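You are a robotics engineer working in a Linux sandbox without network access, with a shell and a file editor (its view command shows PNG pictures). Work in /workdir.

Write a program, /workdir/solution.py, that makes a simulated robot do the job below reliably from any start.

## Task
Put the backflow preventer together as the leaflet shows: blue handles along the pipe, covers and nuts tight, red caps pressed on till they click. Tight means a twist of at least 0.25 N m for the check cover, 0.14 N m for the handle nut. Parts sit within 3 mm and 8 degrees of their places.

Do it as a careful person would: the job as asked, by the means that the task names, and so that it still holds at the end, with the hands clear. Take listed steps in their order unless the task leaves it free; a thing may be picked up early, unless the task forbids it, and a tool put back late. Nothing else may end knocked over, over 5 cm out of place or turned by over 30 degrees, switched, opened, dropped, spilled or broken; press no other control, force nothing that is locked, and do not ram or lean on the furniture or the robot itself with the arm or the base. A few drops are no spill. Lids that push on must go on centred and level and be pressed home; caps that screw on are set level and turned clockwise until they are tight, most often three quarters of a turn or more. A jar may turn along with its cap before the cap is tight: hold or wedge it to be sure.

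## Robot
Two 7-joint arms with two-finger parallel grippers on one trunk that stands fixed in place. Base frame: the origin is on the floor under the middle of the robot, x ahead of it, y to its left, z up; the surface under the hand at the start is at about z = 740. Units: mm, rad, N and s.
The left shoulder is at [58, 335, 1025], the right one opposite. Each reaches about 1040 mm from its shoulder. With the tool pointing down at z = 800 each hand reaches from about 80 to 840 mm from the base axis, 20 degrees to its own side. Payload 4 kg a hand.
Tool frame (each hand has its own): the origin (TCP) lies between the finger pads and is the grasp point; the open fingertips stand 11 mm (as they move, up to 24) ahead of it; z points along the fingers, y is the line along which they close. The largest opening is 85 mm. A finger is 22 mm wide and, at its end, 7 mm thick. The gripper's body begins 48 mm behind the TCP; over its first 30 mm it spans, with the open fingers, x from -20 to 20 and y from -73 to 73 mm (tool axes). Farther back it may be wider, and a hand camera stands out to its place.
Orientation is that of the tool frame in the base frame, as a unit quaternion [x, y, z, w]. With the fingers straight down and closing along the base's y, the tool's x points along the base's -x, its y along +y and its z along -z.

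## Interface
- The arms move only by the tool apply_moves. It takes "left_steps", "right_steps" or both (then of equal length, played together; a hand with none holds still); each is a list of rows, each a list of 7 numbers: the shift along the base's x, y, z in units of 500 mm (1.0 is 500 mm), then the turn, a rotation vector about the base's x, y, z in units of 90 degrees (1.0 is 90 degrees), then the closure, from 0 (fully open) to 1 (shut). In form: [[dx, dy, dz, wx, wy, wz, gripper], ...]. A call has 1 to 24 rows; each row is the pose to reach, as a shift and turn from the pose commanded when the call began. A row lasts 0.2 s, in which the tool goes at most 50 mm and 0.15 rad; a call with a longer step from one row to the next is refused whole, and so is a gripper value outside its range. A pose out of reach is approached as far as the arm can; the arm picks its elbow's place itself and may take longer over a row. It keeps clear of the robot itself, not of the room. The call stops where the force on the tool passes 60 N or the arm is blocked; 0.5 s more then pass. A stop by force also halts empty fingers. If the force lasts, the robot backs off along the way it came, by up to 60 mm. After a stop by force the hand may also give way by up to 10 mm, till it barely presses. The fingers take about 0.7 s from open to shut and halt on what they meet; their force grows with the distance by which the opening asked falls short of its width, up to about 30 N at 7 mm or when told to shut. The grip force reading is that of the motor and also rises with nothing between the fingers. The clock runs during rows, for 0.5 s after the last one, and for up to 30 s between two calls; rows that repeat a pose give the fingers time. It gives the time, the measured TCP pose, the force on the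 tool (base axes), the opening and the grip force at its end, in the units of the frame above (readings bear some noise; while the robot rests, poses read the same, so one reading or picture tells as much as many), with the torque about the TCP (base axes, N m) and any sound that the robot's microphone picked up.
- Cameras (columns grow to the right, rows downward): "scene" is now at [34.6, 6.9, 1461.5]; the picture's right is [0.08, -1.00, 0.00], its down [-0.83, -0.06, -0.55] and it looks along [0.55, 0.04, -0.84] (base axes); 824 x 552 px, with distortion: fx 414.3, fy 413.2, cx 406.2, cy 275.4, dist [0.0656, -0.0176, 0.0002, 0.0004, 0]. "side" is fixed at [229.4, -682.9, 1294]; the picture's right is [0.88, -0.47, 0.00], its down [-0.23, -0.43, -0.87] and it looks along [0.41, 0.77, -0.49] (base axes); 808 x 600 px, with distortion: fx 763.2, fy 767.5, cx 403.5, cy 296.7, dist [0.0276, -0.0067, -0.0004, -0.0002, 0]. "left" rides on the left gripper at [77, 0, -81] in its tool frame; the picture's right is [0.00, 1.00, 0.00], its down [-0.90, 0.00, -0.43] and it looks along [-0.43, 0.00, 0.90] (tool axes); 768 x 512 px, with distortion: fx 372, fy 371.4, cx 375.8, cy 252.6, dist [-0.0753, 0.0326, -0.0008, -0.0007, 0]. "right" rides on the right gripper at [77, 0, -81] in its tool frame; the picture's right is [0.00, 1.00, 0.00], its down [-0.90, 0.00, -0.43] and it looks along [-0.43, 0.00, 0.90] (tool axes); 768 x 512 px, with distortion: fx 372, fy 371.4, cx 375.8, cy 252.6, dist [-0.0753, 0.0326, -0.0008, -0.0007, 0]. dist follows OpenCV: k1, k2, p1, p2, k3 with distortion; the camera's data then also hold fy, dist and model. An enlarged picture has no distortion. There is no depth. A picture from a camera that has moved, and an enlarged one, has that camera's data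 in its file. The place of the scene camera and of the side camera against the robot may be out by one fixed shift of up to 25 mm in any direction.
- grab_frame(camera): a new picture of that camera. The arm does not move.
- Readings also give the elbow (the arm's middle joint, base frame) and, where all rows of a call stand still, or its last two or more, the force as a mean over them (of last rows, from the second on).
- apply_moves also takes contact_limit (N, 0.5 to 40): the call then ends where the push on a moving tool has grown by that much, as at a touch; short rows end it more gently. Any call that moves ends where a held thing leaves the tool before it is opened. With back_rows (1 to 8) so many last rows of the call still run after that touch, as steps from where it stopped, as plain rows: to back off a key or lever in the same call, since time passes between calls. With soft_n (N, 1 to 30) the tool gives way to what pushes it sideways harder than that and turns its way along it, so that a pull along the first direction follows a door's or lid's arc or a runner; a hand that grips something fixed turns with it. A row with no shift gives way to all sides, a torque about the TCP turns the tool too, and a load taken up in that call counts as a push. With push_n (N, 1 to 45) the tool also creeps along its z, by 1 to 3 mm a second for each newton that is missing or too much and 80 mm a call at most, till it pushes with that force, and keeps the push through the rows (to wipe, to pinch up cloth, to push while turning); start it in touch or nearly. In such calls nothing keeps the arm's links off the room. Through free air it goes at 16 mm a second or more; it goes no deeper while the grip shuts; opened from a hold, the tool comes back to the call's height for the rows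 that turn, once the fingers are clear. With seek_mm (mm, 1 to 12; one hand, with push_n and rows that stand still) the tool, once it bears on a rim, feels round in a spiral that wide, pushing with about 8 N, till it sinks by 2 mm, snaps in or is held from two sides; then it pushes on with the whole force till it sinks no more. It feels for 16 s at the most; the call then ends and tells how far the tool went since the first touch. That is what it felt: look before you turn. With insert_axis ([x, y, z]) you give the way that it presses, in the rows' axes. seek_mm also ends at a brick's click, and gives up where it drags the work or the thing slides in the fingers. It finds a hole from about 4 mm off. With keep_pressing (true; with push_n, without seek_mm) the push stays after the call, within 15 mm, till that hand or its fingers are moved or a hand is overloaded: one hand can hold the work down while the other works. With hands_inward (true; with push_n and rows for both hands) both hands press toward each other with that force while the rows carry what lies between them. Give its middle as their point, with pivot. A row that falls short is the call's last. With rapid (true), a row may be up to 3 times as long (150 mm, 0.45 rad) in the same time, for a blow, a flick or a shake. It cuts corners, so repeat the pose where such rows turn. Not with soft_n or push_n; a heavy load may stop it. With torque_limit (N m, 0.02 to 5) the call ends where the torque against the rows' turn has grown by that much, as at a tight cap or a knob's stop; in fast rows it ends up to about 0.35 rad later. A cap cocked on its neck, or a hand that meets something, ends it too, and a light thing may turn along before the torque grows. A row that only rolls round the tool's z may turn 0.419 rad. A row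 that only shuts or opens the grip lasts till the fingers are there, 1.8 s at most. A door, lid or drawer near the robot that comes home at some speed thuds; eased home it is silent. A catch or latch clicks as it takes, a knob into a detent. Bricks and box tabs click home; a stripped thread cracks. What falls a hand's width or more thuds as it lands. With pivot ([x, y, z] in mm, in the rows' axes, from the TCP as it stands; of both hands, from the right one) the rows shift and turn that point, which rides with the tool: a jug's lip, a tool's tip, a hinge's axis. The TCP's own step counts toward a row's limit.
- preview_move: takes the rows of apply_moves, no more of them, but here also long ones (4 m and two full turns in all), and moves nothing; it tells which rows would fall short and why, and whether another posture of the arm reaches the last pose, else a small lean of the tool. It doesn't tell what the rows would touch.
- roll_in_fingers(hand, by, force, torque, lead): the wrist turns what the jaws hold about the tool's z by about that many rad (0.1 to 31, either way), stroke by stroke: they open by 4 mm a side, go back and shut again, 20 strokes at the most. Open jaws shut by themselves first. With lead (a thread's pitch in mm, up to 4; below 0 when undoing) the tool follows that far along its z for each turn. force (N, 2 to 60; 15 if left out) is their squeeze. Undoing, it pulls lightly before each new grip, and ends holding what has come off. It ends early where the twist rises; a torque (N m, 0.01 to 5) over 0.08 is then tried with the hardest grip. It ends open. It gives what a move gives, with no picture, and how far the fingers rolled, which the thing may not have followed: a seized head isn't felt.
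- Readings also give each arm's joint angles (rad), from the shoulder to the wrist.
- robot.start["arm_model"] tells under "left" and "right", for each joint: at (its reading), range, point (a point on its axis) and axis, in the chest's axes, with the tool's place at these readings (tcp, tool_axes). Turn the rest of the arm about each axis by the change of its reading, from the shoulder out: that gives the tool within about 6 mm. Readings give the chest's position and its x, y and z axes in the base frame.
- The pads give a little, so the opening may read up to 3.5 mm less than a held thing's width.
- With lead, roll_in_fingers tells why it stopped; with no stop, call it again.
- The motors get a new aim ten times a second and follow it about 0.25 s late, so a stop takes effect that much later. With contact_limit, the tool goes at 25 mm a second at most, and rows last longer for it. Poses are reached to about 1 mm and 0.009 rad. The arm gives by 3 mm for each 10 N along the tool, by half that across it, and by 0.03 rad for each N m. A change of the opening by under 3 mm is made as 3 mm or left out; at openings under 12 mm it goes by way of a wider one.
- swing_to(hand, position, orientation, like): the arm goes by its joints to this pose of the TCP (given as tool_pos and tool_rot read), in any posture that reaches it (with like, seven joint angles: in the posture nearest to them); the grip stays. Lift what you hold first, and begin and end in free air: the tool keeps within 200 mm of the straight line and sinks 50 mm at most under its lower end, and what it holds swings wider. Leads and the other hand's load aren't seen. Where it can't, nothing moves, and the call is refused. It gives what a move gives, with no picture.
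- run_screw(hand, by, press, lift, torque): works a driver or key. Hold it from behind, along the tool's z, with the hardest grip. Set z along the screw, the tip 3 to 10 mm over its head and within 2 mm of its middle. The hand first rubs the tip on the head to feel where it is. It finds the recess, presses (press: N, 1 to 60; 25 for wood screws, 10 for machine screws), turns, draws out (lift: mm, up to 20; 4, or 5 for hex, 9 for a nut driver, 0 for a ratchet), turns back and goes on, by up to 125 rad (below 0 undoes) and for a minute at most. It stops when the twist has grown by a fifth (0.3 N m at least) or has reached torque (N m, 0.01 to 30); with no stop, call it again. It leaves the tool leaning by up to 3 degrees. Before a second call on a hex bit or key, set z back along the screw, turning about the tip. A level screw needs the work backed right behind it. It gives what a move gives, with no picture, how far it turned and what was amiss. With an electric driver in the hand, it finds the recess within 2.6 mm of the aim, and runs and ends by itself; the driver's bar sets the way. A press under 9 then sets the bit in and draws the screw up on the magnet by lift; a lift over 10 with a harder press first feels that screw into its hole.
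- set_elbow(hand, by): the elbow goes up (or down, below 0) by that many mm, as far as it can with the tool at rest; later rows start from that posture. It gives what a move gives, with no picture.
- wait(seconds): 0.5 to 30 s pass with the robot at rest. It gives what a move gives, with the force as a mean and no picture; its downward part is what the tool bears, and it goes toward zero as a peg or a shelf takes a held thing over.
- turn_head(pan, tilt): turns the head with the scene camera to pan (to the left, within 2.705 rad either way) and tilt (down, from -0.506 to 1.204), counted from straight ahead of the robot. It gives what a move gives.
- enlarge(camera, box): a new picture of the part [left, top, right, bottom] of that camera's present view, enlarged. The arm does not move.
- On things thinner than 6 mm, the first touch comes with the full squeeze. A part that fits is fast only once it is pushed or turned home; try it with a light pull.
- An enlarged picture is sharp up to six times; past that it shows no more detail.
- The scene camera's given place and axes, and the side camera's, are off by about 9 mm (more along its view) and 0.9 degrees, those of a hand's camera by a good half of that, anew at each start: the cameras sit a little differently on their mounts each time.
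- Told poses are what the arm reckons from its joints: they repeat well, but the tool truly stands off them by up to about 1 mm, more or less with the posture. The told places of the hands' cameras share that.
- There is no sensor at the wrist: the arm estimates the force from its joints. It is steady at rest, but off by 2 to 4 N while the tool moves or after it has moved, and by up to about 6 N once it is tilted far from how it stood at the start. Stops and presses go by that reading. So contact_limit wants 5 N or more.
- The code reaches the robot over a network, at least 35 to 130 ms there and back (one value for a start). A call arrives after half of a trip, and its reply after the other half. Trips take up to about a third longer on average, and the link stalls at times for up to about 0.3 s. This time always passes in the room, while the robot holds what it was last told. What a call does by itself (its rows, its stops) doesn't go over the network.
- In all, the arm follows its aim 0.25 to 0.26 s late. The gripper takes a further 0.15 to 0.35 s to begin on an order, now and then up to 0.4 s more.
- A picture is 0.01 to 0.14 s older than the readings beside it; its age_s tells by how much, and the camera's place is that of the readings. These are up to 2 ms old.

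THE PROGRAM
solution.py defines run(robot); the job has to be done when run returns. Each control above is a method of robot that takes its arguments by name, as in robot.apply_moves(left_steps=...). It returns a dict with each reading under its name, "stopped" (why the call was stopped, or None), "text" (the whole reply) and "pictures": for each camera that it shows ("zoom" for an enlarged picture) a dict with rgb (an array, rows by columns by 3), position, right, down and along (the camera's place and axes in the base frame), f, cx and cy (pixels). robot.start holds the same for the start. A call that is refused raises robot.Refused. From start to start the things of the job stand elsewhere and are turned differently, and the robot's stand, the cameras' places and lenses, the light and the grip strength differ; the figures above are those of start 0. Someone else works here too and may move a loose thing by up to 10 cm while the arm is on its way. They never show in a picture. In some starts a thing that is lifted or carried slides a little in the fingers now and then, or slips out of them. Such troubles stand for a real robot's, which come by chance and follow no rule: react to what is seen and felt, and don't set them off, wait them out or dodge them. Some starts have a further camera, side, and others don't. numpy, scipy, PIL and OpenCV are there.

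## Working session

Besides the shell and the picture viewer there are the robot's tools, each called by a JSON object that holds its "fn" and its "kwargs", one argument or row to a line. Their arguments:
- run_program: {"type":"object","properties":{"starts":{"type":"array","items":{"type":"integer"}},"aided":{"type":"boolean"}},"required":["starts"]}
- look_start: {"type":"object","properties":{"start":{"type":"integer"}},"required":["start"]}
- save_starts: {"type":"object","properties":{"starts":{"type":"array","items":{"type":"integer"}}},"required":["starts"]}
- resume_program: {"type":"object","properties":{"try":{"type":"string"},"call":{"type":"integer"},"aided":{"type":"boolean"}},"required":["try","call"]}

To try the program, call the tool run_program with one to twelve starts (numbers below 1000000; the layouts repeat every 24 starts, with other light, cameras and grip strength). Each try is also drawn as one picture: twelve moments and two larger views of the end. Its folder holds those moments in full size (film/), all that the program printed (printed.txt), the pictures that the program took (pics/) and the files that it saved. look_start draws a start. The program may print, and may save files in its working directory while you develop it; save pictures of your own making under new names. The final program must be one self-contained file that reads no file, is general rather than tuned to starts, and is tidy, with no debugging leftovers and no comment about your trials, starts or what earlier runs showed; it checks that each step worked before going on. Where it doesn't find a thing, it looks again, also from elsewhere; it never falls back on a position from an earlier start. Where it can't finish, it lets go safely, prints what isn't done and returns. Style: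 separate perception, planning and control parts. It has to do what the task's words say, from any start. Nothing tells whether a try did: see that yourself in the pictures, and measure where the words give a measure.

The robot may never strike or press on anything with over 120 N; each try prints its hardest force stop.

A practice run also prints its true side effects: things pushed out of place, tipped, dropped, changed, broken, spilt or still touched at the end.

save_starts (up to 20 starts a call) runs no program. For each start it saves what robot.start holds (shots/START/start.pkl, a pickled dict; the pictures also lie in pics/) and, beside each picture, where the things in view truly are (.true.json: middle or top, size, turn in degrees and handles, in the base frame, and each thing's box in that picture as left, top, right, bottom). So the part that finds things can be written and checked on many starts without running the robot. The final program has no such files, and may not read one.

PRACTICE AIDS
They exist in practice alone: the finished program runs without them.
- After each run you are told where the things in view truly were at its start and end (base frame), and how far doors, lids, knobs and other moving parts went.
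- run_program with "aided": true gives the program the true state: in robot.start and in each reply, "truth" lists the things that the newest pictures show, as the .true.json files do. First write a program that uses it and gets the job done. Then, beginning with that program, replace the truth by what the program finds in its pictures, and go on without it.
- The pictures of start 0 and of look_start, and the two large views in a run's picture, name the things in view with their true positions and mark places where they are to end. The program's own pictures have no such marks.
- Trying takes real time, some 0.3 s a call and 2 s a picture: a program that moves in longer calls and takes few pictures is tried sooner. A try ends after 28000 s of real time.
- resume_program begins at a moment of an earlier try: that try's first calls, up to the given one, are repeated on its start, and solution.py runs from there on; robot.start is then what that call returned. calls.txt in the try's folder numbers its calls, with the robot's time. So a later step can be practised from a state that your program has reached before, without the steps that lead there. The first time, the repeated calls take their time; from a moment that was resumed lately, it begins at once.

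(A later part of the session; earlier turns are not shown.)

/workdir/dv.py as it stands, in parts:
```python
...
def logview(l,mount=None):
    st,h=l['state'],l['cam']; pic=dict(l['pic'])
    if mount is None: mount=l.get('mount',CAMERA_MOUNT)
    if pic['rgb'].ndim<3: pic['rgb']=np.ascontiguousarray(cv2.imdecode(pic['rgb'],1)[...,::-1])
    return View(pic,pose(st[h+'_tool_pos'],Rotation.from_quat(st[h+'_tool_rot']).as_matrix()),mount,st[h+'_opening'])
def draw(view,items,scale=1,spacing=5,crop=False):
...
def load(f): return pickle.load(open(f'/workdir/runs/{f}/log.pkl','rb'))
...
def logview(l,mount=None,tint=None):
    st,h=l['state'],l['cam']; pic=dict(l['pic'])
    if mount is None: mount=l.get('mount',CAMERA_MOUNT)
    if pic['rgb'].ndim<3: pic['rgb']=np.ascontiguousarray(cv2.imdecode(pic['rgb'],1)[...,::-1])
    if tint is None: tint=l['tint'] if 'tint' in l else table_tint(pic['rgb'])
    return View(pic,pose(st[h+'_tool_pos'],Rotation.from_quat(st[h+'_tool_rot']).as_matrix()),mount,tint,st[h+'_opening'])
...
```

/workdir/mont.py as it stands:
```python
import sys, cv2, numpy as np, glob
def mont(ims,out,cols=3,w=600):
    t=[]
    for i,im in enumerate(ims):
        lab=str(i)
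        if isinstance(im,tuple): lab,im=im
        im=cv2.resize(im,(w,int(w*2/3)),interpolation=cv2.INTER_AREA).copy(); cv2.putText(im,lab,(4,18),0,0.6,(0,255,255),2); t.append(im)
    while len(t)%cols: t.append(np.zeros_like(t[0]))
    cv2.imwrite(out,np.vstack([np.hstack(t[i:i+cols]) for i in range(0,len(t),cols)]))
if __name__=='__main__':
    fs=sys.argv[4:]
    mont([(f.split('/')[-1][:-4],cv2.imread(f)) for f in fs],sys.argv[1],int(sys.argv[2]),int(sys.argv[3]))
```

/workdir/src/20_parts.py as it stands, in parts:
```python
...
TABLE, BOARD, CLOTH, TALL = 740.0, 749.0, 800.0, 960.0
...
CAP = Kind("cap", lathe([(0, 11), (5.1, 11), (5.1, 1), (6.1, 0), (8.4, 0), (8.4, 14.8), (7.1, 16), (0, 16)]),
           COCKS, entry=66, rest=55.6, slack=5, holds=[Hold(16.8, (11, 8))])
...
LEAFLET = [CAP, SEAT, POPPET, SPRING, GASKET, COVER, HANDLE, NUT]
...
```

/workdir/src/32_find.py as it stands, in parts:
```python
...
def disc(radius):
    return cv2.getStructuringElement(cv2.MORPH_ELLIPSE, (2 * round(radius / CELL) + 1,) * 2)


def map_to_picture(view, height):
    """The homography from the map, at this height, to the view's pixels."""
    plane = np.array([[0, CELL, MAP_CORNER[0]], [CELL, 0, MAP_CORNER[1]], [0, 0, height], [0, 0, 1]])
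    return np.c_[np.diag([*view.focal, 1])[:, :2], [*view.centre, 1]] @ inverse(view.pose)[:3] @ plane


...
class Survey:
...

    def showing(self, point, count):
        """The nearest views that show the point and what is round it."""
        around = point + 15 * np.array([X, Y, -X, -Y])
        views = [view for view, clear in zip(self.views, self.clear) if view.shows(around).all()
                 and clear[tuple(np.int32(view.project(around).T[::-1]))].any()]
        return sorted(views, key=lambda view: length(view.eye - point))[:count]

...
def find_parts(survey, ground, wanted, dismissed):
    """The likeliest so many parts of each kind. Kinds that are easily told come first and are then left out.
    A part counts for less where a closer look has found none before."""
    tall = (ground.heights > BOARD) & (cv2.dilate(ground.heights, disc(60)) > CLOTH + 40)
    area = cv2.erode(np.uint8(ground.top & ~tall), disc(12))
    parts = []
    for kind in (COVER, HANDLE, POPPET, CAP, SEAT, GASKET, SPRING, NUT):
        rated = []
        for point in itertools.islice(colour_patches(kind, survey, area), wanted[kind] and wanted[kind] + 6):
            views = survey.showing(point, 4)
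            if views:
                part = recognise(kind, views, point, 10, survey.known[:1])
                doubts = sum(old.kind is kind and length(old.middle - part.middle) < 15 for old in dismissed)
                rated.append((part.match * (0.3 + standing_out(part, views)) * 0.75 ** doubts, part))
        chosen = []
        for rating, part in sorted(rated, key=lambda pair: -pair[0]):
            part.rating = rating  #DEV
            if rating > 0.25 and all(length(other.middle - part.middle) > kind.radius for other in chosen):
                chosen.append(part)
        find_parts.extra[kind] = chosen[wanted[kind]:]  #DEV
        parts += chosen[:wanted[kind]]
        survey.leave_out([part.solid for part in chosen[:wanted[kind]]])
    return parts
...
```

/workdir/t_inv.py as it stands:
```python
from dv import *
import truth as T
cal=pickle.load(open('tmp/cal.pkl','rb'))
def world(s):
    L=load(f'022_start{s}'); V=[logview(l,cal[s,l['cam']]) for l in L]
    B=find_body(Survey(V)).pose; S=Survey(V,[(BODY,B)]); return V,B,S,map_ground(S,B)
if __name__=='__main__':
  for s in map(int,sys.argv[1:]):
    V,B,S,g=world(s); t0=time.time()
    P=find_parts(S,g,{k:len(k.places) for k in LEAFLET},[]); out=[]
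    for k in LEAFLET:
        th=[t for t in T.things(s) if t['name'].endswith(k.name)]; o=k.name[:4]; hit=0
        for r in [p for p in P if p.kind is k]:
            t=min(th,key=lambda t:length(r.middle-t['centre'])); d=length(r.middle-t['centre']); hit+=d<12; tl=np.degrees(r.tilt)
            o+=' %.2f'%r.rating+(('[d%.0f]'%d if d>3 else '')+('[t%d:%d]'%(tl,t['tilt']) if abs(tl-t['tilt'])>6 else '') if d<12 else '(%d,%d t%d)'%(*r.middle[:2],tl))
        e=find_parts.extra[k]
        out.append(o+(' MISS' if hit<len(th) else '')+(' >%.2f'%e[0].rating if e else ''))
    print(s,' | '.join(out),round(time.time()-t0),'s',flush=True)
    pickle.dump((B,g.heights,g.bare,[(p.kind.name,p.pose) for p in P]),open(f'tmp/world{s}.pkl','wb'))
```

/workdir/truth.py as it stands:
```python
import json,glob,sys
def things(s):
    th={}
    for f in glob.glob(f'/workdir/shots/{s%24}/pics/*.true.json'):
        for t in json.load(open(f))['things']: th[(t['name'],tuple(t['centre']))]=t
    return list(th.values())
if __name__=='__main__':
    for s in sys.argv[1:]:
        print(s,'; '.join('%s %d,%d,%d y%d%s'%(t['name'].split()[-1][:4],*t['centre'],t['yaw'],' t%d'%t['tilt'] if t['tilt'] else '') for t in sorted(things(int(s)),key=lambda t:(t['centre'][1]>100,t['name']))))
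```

```bash
cd /workdir && cat e9.py xl3.py e10.py e11.py
```

```text
def begin(robot):
    link=Link(robot); L=Hand(link,'left'); R=Hand(link,'right')
    global N; N,th=STARTS[round(robot.start['left_tool_pos'][0])]
    park(R)
    b=[t for t in th if t['name'].startswith('back')][0]
    B=pose([*b['centre'][:2],740],turn(np.radians(b['yaw'])*UP))
    H=L; TAG[0]='body'
    go(H,station(apply(B,[0,0,50]),0,250)); B=fit_shape(BODY,B,[H.picture()],[5,5,.1,.001,.001,.03],[8,5,2,1,.5],mount_doubt=[3,3,8,.006,.006,.006]).pose; say('body',B[:3,3])
    yaw=heading(B[:3,0])+np.pi/2; yaw+=np.pi*round((mid(H,B[:3,3])-yaw)/np.pi)
    H.asked=72; go(H,pose(apply(B,[0,0,125]),tool_rot(yaw))); H.feel(-42*UP,8,4); H.grip(0)
    held=inverse(H.pose)@B; z0=H.pose[2,3]; d=np.array({9:(500,10),18:(480,80),23:(470,110),3:(480,140)}[N]+(740,))-B[:3,3]
    H.move(shifted(H.aim,5*UP),rapid=False); H.move(shifted(H.aim,d+unit(d)*14),step=2.5,rapid=False)
    H.aim=pose(H.pose[:3,3]*[1,1,0]+z0*UP-unit(d)*2,H.aim[:3,:3]); H.link.call('apply_moves',left_steps=[[*(-unit(d)*16-5*UP)/500,0,0,0,1]]*3); H.aim=H.pose
    D=H.pose@held; D=pose([*D[:2,3],740],turn(heading(D[:3,0])*UP)); say('slid',D[:3,3])
    H.grip(72); H.move(shifted(H.aim,70*UP)); H.grip(85); park(H)
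    H=R; TAG[0]='calib'; V=[]
    for dy,el in ((-2.3,64.5),(-1.2,50),(0,75),(1.2,50),(2.3,64.5)):
        go(H,station(apply(D,[0,0,60]),mid(H,D[:3,3])+dy,200,el)); V+=[H.picture(),H.close_up(apply(D,[0,0,60]),130)]
    r=fit_shape(BODY,D,V[::2],[15,15,2,.003,.003,.1],[20,14,9,5,3,2],mount_doubt=[4,4,8,.01,.01,.01])
    for v in V: v.mount=CAMERA_MOUNT@nudged(np.eye(4),r.mount_error)
    r=fit_shape(BODY,r.pose,V,[5,5,2,.002,.002,.1],[4,2,1,.6,.4],mount_doubt=[4,4,8,.01,.01,.01])
    say('calib',r.pose[:3,3],np.degrees(rotvec_of(r.pose[:3,:3]@D[:3,:3].T)),r.match,r.mount_error[:3],np.degrees(r.mount_error[3:]))
    H.mount=V[0].mount@nudged(np.eye(4),r.mount_error); say('mount',(inverse(CAMERA_MOUNT)@H.mount)[:3,3],np.degrees(rotvec_of((inverse(CAMERA_MOUNT)@H.mount)[:3,:3])))
    return link,H,r.pose,th
def pick(H,th,name,G=None):
    kind,w,zt,entry,final,h=SPEC[name]; TAG[0]=name; say('=====',name)
    if G is None:
        t=[t for t in th if t['name'].endswith(name) and t['centre'][1]<50][0]
        G=pose(np.array(t['centre'])-h/2*UP,turn(np.radians(t['yaw'])*UP))
    if name=='gasket': zt={9:-2,18:-3,23:-4,3:-5}[N]
    c=apply(G,[0,0,h/2]); m=mid(H,c); V=[]; H.asked=85
    for dy in (1.7,3.0):
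        go(H,station(c,m+dy,190)); V.append(H.close_up(c,75))
    r=fit_shape(kind.shape,G,V,[2,2,.1 if name=='spring' else 2,.003,.003,.03],[4,2.5,1.5,.8,.4]); say('fit',r.pose[:3,3],r.pose[:3,3]-G[:3,3],r.match); G=pose(r.pose[:3,3],turn(heading(r.pose[:3,0])*UP))
    y0=heading(G[:3,0]); op=w+14
    cands=[y0+np.pi*k for k in (0,1)] if name=='handle' else [y0+np.pi/6+k*np.pi/3 for k in range(6)] if name in('cover','nut') else [m+k*np.pi/6 for k in range(12)]
    def clear(y):
        return min(min(length((c+s*(op/2+7)*level(y+np.pi/2)-t['centre'])[:2])-t['size'][0]/2 for s in (1,-1)) for t in th if length(np.array(t['centre'])-c)>8 and t['size'][0]<100)
    yaw=max(cands,key=lambda y:min(clear(y),30)-3*abs(abs(wrap(y-m))-2))
    g=pose(G[:3,3]+(zt+fingertip(w))*UP,tool_rot(yaw))
    H.asked=op; go(H,shifted(g,(h-zt+12)*UP)); H.move(g,step=6); H.close_up(c,75)
    H.grip(w-{'gasket':{9:5,18:4,23:5,3:3}[N],'spring':3}.get(name,8)); H.close_up(c,75)
    g=H.pose; H.move(shifted(H.aim,25*UP),step=3); H.close_up(c+25*UP,75)
    return inverse(g)@G
def hover(H,B,name,spot,held,gap=6):
    kind,w,zt,entry,final,h=SPEC[name]
    P=apply(B,[*spot,entry+gap]); m=mid(H,P)
    yaw=heading(B[:3,0])+np.pi/2*(name!='handle'); yaw+=np.pi*round((m+.8-yaw)/np.pi)
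    go(H,pose(P-tool_rot(yaw)@held[:3,3],tool_rot(yaw)),930)
    for k in range(2):
        T=H.pose; z=H.close_up(apply(T@held,[0,0,0]),90); wide=H.picture()
        z0=View.__new__(View); z0.__dict__.update(z.__dict__); z0.tool=np.eye(4)
        r=fit_shape(kind.shape,held,[z0],[1.5,.5,.7,.01,.03,.02] if name!='spring' else [.1,.1,.1,.001,.001,.001],[2,1,.6,.3],stance=0)
        say('held',r.pose[:3,3]-held[:3,3],np.degrees(rotvec_of(r.pose[:3,:3]@held[:3,:3].T)),r.match)
        rb=fit_shape(BODY,B,[wide,z],[2,2,1,.002,.002,.01],[2,1,.6,.4],hiders=[(kind.shape,T@r.pose)],stance=0)
        say('body',rb.pose[:3,3]-B[:3,3],rb.match)
        d=apply(rb.pose,[*spot,0])-apply(T@r.pose,[0,0,0]); d[2]=0; say('correct',d)
        LOG[-1]['fits']=LOG[-2]['fits']=[(name,T@r.pose),('body',rb.pose)]
        H.move(shifted(H.aim,d))
    return r.pose,rb.pose
def height(H,B,held): return apply(inverse(B)@H.pose@held,[0,0,0])
def leave(H,B,name,spot):
    H.grip(SPEC[name][1]+10); H.move(shifted(H.aim,30*UP),step=8); H.grip(85); H.close_up(apply(B,[*spot,80]),90)
def press(H,B,spot,top,op,force):
    H.asked=op; go(H,pose(apply(B,[*spot,top+fingertip(op)+12]),H.aim[:3,:3])); H.feel(-25*UP,5)
    say('touch',apply(inverse(B),H.pose[:3,3])-fingertip(op)*UP)
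    for f in force:
        H.play([H.aim]*6,push_n=f); say('pushed',f,apply(inverse(B),H.pose[:3,3])-fingertip(op)*UP)
    H.move(shifted(H.aim,40*UP)); H.grip(85); H.close_up(apply(B,[*spot,80]),90)
def run(robot):
  try:
    link,H,B,th=begin(robot)
    near=lambda spots:min(spots,key=lambda s:length(apply(B,[*s,0])-H.reach.shoulder))
    nut=[t for t in th if t['name'].endswith('nut') and t['centre'][1]<50][0]['centre']
    for name,spot in [(n,near(CHAMBERS)) for n in ('seat','poppet','spring','gasket','cover')]+[(n,near(STEMS)) for n in ('handle','nut')]:
      try:
        G=None
        if name=='cap':
            p=np.array(nut)+[-30,30,0]; go(H,station(p,0,260)); v=H.picture(); f=v.rgb.astype(int)
            n,lab,st,ce=cv2.connectedComponentsWithStats(((f[...,0]>2.3*f[...,1])&(f[...,0]>90)).astype(np.uint8))
            ps=[v.on_level(c,757) for c,s in zip(ce[1:],st[1:]) if 200<s[4]<1500]; say('caps',ps)
            G=pose(min(ps,key=lambda q:length(q-p))-8*UP)
        held=pick(H,th,name,G); held,B=hover(H,B,name,spot,held)
        kind,w,zt,entry,final,h=SPEC[name]
        H.feel(-(entry+6-final+2)*UP,6,2); say('got',height(H,B,held)-[*spot,0]); H.close_up(apply(B,[*spot,80]),90)
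        if name in('cover','nut'):
            H.play([H.aim]*5,push_n=6); say('got',height(H,B,held)-[*spot,0])
            for k in range(4):
                rep=H.use('roll_in_fingers',by=15.0,force=25,torque=0.42 if name=='cover' else 0.24,lead=1.9 if name=='cover' else {9:1.25,18:1.4,23:1.5,3:1.6}[N])
                say('got',height(H,B,held)-[*spot,0]); H.close_up(apply(B,[*spot,80]),90)
                if 'torque asked' in rep['text']: break
        elif name not in('spring','gasket'):
            H.play([H.aim]*5,push_n=10); say('got',height(H,B,held)-[*spot,0])
        leave(H,B,name,spot)
        if name=='cap': press(H,B,spot,82,0,[10,20,30,45])
      except Setback as e: say('SETBACK',e); H.grip(min(H.opening+10,85)); H.move(shifted(H.aim,60*UP))
    park(H)
  except Exception: import traceback; say(traceback.format_exc()); print("EXC")
  finally: save()
np.set_printoptions(precision=2, suppress=True, linewidth=160)
def station(target,yaw,dist,elev=64.5,up=0.1):
    R=turn(yaw*UP)@turn(-Y*np.radians(elev-64.5))@DOWN
    M=R@CAMERA_MOUNT[:3,:3]
    return pose(np.array(target,float)-M@unit(np.array([0,-up,1.]))*dist-R@CAMERA_MOUNT[:3,3],R)
def go(H,goal,z=900):
    a=H.aim; top=max(z,a[2,3],goal[2,3]) if length((a[:3,3]-goal[:3,3])[:2])>60 else max(a[2,3],goal[2,3])
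    H.move(shifted(a,(max(min(top,z),a[2,3])-a[2,3])*UP),shifted(goal,(max(min(top,z),goal[2,3])-goal[2,3])*UP),goal)
def mid(H,p): return H.reach.azimuth(np.array(p))+np.pi
def park(H): go(H,pose([330,430 if H.side=='left' else -430,1000],tool_rot(np.pi)))
SPEC={'cap':(CAP,16.8,4,66,55,16),'seat':(SEAT,36,23,83,61.1,31),'poppet':(POPPET,9,33,87,61,46.4),'spring':(SPRING,15.5,22,107.5,71.5,33),'gasket':(GASKET,45.3,.3,92,83,3.5),'cover':(COVER,31.6,27,100,75,38.3),'handle':(HANDLE,17.8,2,89,67.8,11),'nut':(NUT,13.1,1.2,89,79,6.5)}
def run(robot):
  try:
    link=Link(robot); L=Hand(link,'left'); H=Hand(link,'right')
    N,th=STARTS[round(robot.start['left_tool_pos'][0])]
    t=[t for t in th if t['name'].endswith('gasket') and t['centre'][1]<50][0]
    c0=np.array(t['centre'],float); m=mid(H,c0); out=level(np.radians(130))
    def shot(): H.close_up(apply(H.pose,[0,0,20]),75)
    def where(name='gasket'):
        r=link.call('grab_frame',camera='right'); t=[t for t in r['truth'] if t['name'].endswith(name) and t['centre'][1]<100][0]
        return np.array(t['centre'],float),t['tilt']
    def soft(*a,**k):
        try: H.move(*a,**k)
        except Setback as e: say(e)
    def pinch(c,out,roll,z,a):
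        r=np.radians(roll)
        R=tool_rot(heading(out)+np.pi/2,np.cross(UP,out)*r); ax=out*np.cos(r)-UP*np.sin(r)
        w=8*np.cos(r)+3.9*np.sin(r)
        edge=c*[1,1,0]+out*(14.6-1.2*np.tan(r))+z*UP
        g=pose(edge+ax*w/2-R[:,2]*fingertip(w),R)
        H.asked=15; go(H,shifted(g,-25*R[:,2])); H.grip(15); soft(g,step=6,rapid=False); shot()
        H.grip(a); f0=(H.opening,float(H.reading('finger_force')),float(H.force[2])); shot(); g=H.aim
        rep=H.play([shifted(H.aim,2*j*UP) for j in (1,2,3,4,6,8,10,10,10)]); shot()
        c1,t1=where(); ok=c1[2]>770
        if ok:
            soft(shifted(H.aim,(peg-c1)*[1,1,0])); soft(shifted(H.aim,(762.5-c1[2])*UP),step=4,rapid=False)
        H.grip(13); soft(shifted(H.aim,-25*R[:,2])); c2,tilt=where()
        say('TRIAL',roll,z,a,'f0',f0,'OK' if ok else 'LOST',c1-c,t1,'->',c2-c0,tilt)
        return c2,tilt
    c=peg=c0; tilt=0
    if N in(3,23):
        P=[(26,-1),(26,-2),(15,-1),(0,-1),(35,-1.5),(15,-2),(0,-2),(26,-1.5),(20,-1.5),(20,-.8),(10,-1.5),(26,-1)]
        for roll,dz in P:
            c,tilt=pinch(c,out,roll,761.9+dz,2)
            if tilt>3:
                c,tilt=pinch(c,unit((peg-c)*[1,1,0]),0,762.2,2)
                if tilt>3: break
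            peg=c
    else:
        for a,dx,dz,n in [(43.5,5,3.5,5),(43.5,5,3.5,2),(42.5,5,3.5,5),(44,5,4,5),(43,4,3,5),(43,6,4,3),(42,5,3.5,3),(43.5,5,3.5,5)]:
            R=tool_rot(heading(out)); g=pose([*c[:2],758.6+fingertip(45)],R)
            H.asked=54; go(H,shifted(g,12*UP)); H.grip(54); H.move(g,step=6); H.grip(a)
            H.play([shifted(H.aim,(dx*-out+dz*UP)*min(j/n,1)) for j in range(1,n+3)]); shot()
            H.grip(54); soft(shifted(H.aim,15*UP)); c,tilt=where(); say('TRIAL raise',a,dx,dz,n,c-peg,tilt)
            if tilt>3:
                c,tilt=pinch(c,unit((peg-c)*[1,1,0]),0,762.3,2)
                if tilt>3: break
            peg=c
  except Exception: import traceback; say(traceback.format_exc()); print("EXC")
  finally: save()
def run(robot):
  try:
    link=Link(robot); TAG[0]='survey'
    for side,rows in (('right',(-30,-310)),('left',(230,500))):
        H=Hand(link,side)
        for k,y in enumerate(rows):
            for x in (400,560,720)[::1-2*k*0][::-1 if k==0 else 1]:
                p=np.array([x,y,1010.]); a=H.reach.azimuth(p)
                g=pose(p,tool_rot(np.pi,-0.44*Y))
                say(H.reach.spare(g),H.reach.twist(g))
                try: H.move(g); H.picture()
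                except Setback as e: say('SETBACK',e)
        H.move(pose([330,430 if side=='left' else -430,1000],tool_rot(np.pi)))
  except Exception: import traceback; say(traceback.format_exc()); print("EXC")
  finally: save()
```

```bash
cd /workdir && python3 - <<'E'
s=open('src/32_find.py').read()
s=s.replace('''    def showing(self''','''    def confine(self, area):
        """Leaves out what does not stand against this area of the table."""
        for view, clear in zip(self.views, self.clear):
            clear *= cv2.warpPerspective(np.uint8(area), map_to_picture(view, TABLE), tuple(map(int, view.size)))

    def showing(self''')
s=s.replace('''    area = cv2.erode(np.uint8(ground.top & ~tall), disc(12))
''','''    survey.confine(cv2.erode(np.uint8(ground.top), disc(6)))
    area = cv2.erode(np.uint8(ground.top), disc(40), borderValue=0) & cv2.erode(np.uint8(~tall), disc(12))
''')
open('src/32_find.py','w').write(s)
E
(python3 t_inv.py 24 25 26 27 28 29 > tmp/o1.txt 2>&1 & python3 t_inv.py 30 31 32 33 34 35 > tmp/o2.txt 2>&1; wait); cat tmp/o1.txt tmp/o2.txt
```

```text
24 cap 0.73(809,-282 t0) 0.72 0.70(673,-284 t0) >0.31 | seat 0.68 0.65 >0.32 | popp 0.84 0.71 | spri 0.67 0.66 >0.28 | gask 0.64 0.58 | cove 0.71 0.71 | hand 0.97 0.85 | nut 0.59[t12:0] 0.46 >0.29 14 s
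25 cap 0.74 0.72(645,-346 t0) 0.72(716,-286 t0) >0.30 | seat 0.69 0.56 | popp 0.85 0.80 | spri 0.65 0.55 >0.30 | gask 0.58 0.54 | cove 0.80 0.64 | hand 0.89 0.83 | nut 0.52 0.43[t13:0] >0.26 12 s
26 cap 0.78 0.77(715,-217 t0) 0.71(714,-12 t0) | seat 0.75 0.71 | popp 0.89 0.82 | spri 0.71 0.61 >0.31 | gask 0.59 0.50 | cove 0.78 0.73 | hand 0.89 0.86 | nut 0.60[t17:0] 0.43 >0.39 13 s
27 cap 0.77 0.68(806,-226 t0) 0.67(823,-138 t0) | seat 0.61[d4] 0.47 >0.30 | popp 0.81[d4] 0.66 | spri 0.56[d3] 0.54 >0.33 | gask 0.53 0.48 | cove 0.72 0.69 | hand 0.80[t6:0] 0.74[d4] | nut 0.49[d3] 0.37[d4] 13 s
28 cap 0.85(777,-47 t89) 0.76 0.73(760,-88 t0) | seat 0.65 0.47 | popp 0.93 0.71 >0.28 | spri 0.60[d3] 0.44[t81:90] >0.28 | gask 0.56 0.54 | cove 0.73 0.72 | hand 0.84 0.76[d4][t73:90] | nut 0.55[d3] 0.44 >0.33 13 s
29 cap 0.76(764,-200 t0) 0.74(745,-340 t0) 0.70 >0.29 | seat 0.67 0.62 | popp 0.88 0.80 | spri 0.65 0.44 >0.25 | gask 0.57 0.56 | cove 0.70 0.68 | hand 0.84 0.82 | nut 0.56 0.45[d6] >0.27 13 s
30 cap 0.76(679,-317 t0) 0.75 0.74(622,-331 t0) >0.32 | seat 0.73 0.66 >0.25 | popp 0.83 0.79 | spri 0.72 0.55 >0.27 | gask 0.58 0.58 | cove 0.79 0.72 | hand 0.85 0.83 | nut 0.58 0.44 14 s
31 cap 0.73(728,-227 t177) 0.73(755,-373 t0) 0.71 | seat 0.63 0.51 | popp 0.84 0.70 | spri 0.59 0.51 >0.30 | gask 0.56 0.52 | cove 0.74 0.66 | hand 0.94 0.90 | nut 0.70[t14:0] 0.44[d11][t15:0] >0.38 13 s
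32 cap 0.76(678,-12 t0) 0.75(774,-62 t0) 0.70[d4] >0.69 | seat 0.74 0.73 | popp 0.91 0.81 | spri 0.68 0.61 >0.32 | gask 0.56 0.53 | cove 0.79 0.79 | hand 0.90 0.84 | nut 0.58[d3][t16:0] 0.43 >0.26 13 s
33 cap 0.79 0.78(789,-177 t0) 0.77(792,-380 t0) >0.36 | seat 0.74 0.71 >0.26 | popp 0.87 0.83 | spri 0.70 0.68 >0.32 | gask 0.62 0.60 | cove 0.80 0.74 | hand 0.93 0.80 | nut 0.51 0.45[d3][t28:0] >0.30 13 s
34 cap 0.76(719,-124 t0) 0.74(611,-266 t0) 0.73 >0.27 | seat 0.66 0.55 | popp 0.84 0.82 | spri 0.63 0.48 >0.27 | gask 0.57 0.54 | cove 0.81 0.64 | hand 0.90 0.89 | nut 0.60 0.40 >0.28 13 s
35 cap 0.77(788,-213 t0) 0.75 0.72(728,-223 t0) | seat 0.67 0.67 >0.26 | popp 0.79 0.78 | spri 0.61[d4] 0.43[d4][t58:90] >0.32 | gask 0.55 0.50 | cove 0.76 0.72 | hand 0.85 0.81 | nut 0.66[t14:0] 0.41[d5] >0.32 12 s
```

```bash
cd /workdir && cat > /tmp/q.py <<'E'
from t_inv import *
V,B,S,g=world(32)
P=find_parts(S,g,{k:len(k.places) for k in LEAFLET},[])
for p in [p for p in P if p.kind is CAP]+find_parts.extra[CAP]: print(p.middle,p.rating,np.degrees(p.tilt))
e=find_parts.extra[CAP][0]
ims=[draw(v,[(CAP.shape,e.pose)],2,crop=5) for v in S.showing(e.middle,3)]
cv2.imwrite('tmp/a.png',np.hstack(ims))
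E
rm -f tmp/a.png; python3 - < /tmp/q.py; python3 truth.py 8
```

```text
[678.2  -12.68 755.59] 0.7600285071239418 0.0006056761048438383
[774.15 -62.51 757.69] 0.7534282046860302 0.0010689805051149366
[652.73 617.31 760.43] 0.6959725428173903 0.0004692649556256046
[655.78 621.36 747.84] 0.6872626987381304 0.0002521590317514757
8 cove 615,-125,769 y-90; popp 545,-120,776 y-90; seat 538,5,760 y18 t19; spri 369,-73,756 y171; gask 615,-50,761 y-90; nut 680,-200,761 y-90; hand 687,-167,755 y-177; prev 621,202,785 y-87; cove 684,504,768 y-1; popp 446,359,750 y-81 t105; seat 483,447,760 y-121 t18; spri 573,553,765 y-72; gask 615,430,761 y-90; nut 680,580,760 y-90; hand 615,580,754 y-90; cap 654,618,757 y-54
```

View /workdir/tmp/a.png

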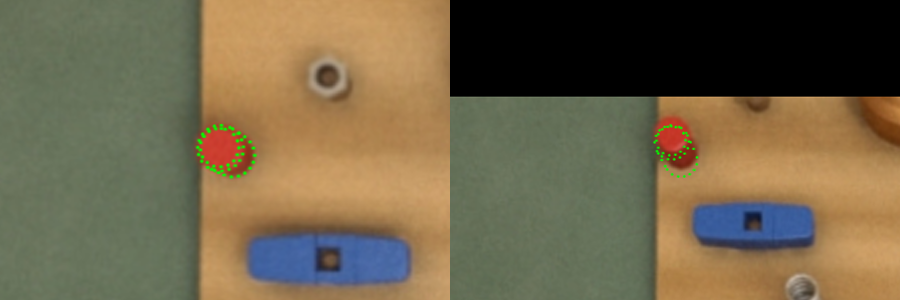

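```bash
cd /workdir && df -h . | tail -1 && du -sh runs && ls runs | tr '\n' ' ' && grep -n "=====\|got\|roll_\|touch\|pushed\|heard" runs/014_start18/say.txt | cut -c1-420 | sed -n 1,60p
```

```text
/dev/vda        252G  3.1G   79G   4% /
1.5G	runs
003_start0 004_start0 005_start0 006_start0 007_start0 007_start16 007_start19 007_start4 008_start0 008_start16 009_start18 009_start23 009_start9 010_start18 010_start23 010_start9 011_start15 011_start21 011_start4 011_start8 012_start18 012_start23 012_start3 012_start9 013_start18 013_start23 013_start3 013_start9 014_start18 014_start23 014_start3 014_start9 015_start18 015_start23 015_start3 015_start9 016_start18 016_start23 016_start3 016_start9 017_start18 017_start23 018_start3 018_start9 019_start3 019_start9 020_start3 020_start9 021_start3 021_start9 022_start24 022_start25 022_start26 022_start27 022_start28 022_start29 022_start30 022_start31 022_start32 022_start33 022_start34 022_start35 25:===== seat
43:got [ 0.   -0.01 61.08]
45:got [-0.1   0.01 60.98]
50:===== poppet
67:  .76 129.0  contact=6 right_s=17 [439.5, 74.4, 859.7] F[-0.7, -0.3, 1.5] T-0.06 o8.8/28.4 q[-0.5, 1.1, 0.7] stopped in row 17 (right hand): the force on the tool changed by as much as was asked; the commanded pose now lies on the row's line, as far along as the tool got
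68:got [-0.43 -0.37 61.67]
70:got [-0.65 -0.71 61.67]
75:===== spring
93:got [-0.09 -0.77 71.83]
97:===== gasket
109:===== cover
127:  .140 233.5  contact=6 right_s=17 [439.0, 72.9, 869.9] F[0.5, 0.6, -1.3] T-0.09 o32.0/24.4 q[-0.5, 1.1, 0.7] stopped in row 17 (right hand): the force on the tool changed by as much as was asked; the commanded pose now lies on the row's line, as far along as the tool got
128:got [ 0.31  0.12 79.62]
130:got [ 0.31  0.12 79.62]
131:  .143 299.9 roll_ hand=right by=15.0 force=25 torque=0.42 lead=1.9 [439.0, 74.0, 866.8] F[-0.6, 0.4, 1.4] T-0.17 o48.8/0.1 q[0.2, 1.1, -1.4] fingers rolled: 14.992 strokes: 6
132:got [-0.65  0.68 76.53]
133:  .145 329.2 roll_ hand=right by=15.0 force=25 torque=0.42 lead=1.9 [439.2, 73.8, 865.6] F[-0.6, -0.4, 1.5] T-0.17 o48.8/0.1 q[0.1, 1.1, -1.1] fingers rolled: 3.491 strokes: 4 stopped: the twist at the wrist rose to the torque asked for
134:got [-0.95  0.79 75.33]
138:===== handle
156:got [ 0.44 -0.46 67.4 ]
158:got [ 0.42 -0.56 67.4 ]
163:===== nut
180:  .195 403.0  contact=6 right_s=9 [355.9, 54.9, 851.1] F[-0.2, 0.6, 0.9] T-0.03 o12.7/21.5 q[-0.4, 0.9, 0.6] stopped in row 8 (right hand): the force on the tool changed by as much as was asked; the commanded pose now lies on the row's line, as far along as the tool got
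181:got [-0.83 -0.16 85.32]
183:got [-1.23 -0.59 85.12]
184:  .198 466.5 roll_ hand=right by=15.0 force=25 torque=0.24 lead=1.4 [355.3, 55.5, 845.4] F[-0.6, 0.0, 1.9] T-0.18 o21.2/0.1 q[0.3, 0.9, -1.3] fingers rolled: 14.992 strokes: 6
185:got [-0.76  0.08 79.62]
186:  .200 528.5 roll_ hand=right by=15.0 force=25 torque=0.24 lead=1.4 [354.6, 55.4, 843.5] F[-0.6, -0.1, 1.3] T-0.07 o20.4/0.2 q[0.9, 1.0, -3.1] fingers rolled: 14.661 strokes: 6
187:got [ 1.12 -0.24 77.74]
188:  .202 593.0 roll_ hand=right by=15.0 force=25 torque=0.24 lead=1.4 [354.9, 55.2, 843.8] F[-1.0, 0.8, 0.6] T-0.22 o21.2/0.1 q[0.4, 0.9, -1.9] fingers rolled: 9.721 strokes: 6
189:got [-0.24  0.43 78.02]
190:  .204 632.7 roll_ hand=right by=15.0 force=25 torque=0.24 lead=1.4 [355.5, 55.8, 844.2] F[-0.9, -0.2, 0.1] T-0.16 o21.2/0.0 q[-0.1, 0.8, -0.4] fingers rolled: 0.995 strokes: 5 stopped: the twist at the wrist rose to the torque asked for
191:got [-1.34 -0.98 78.42]
```

```bash
cd /workdir && cat > /tmp/q.py <<'E'
from dv import *
L=load('014_start18'); ims=[]
for tag in ('poppet','handle','nut','gasket'):
    ls=[l for l in L if l['tag']==tag]
    for k in (0,4): ims.append(cv2.resize(logview(ls[min(k,len(ls)-1)]).rgb[...,::-1],(384,256),interpolation=cv2.INTER_AREA))
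cv2.imwrite('tmp/a.png',np.vstack([np.hstack(ims[0::2]),np.hstack(ims[1::2])]))
import pickle
st=pickle.load(open('shots/0/start.pkl','rb')); print(st['arm_model']['left']['range'])
E
rm -f tmp/a.png; python3 - < /tmp/q.py
```

```text
[[-3.05433, 3.05433], [-2.19911, 2.19911], [-3.05433, 3.05433], [0.03491, 2.53073], [-3.05433, 3.05433], [-2.04204, 2.04204], [-3.05433, 3.05433]]
```

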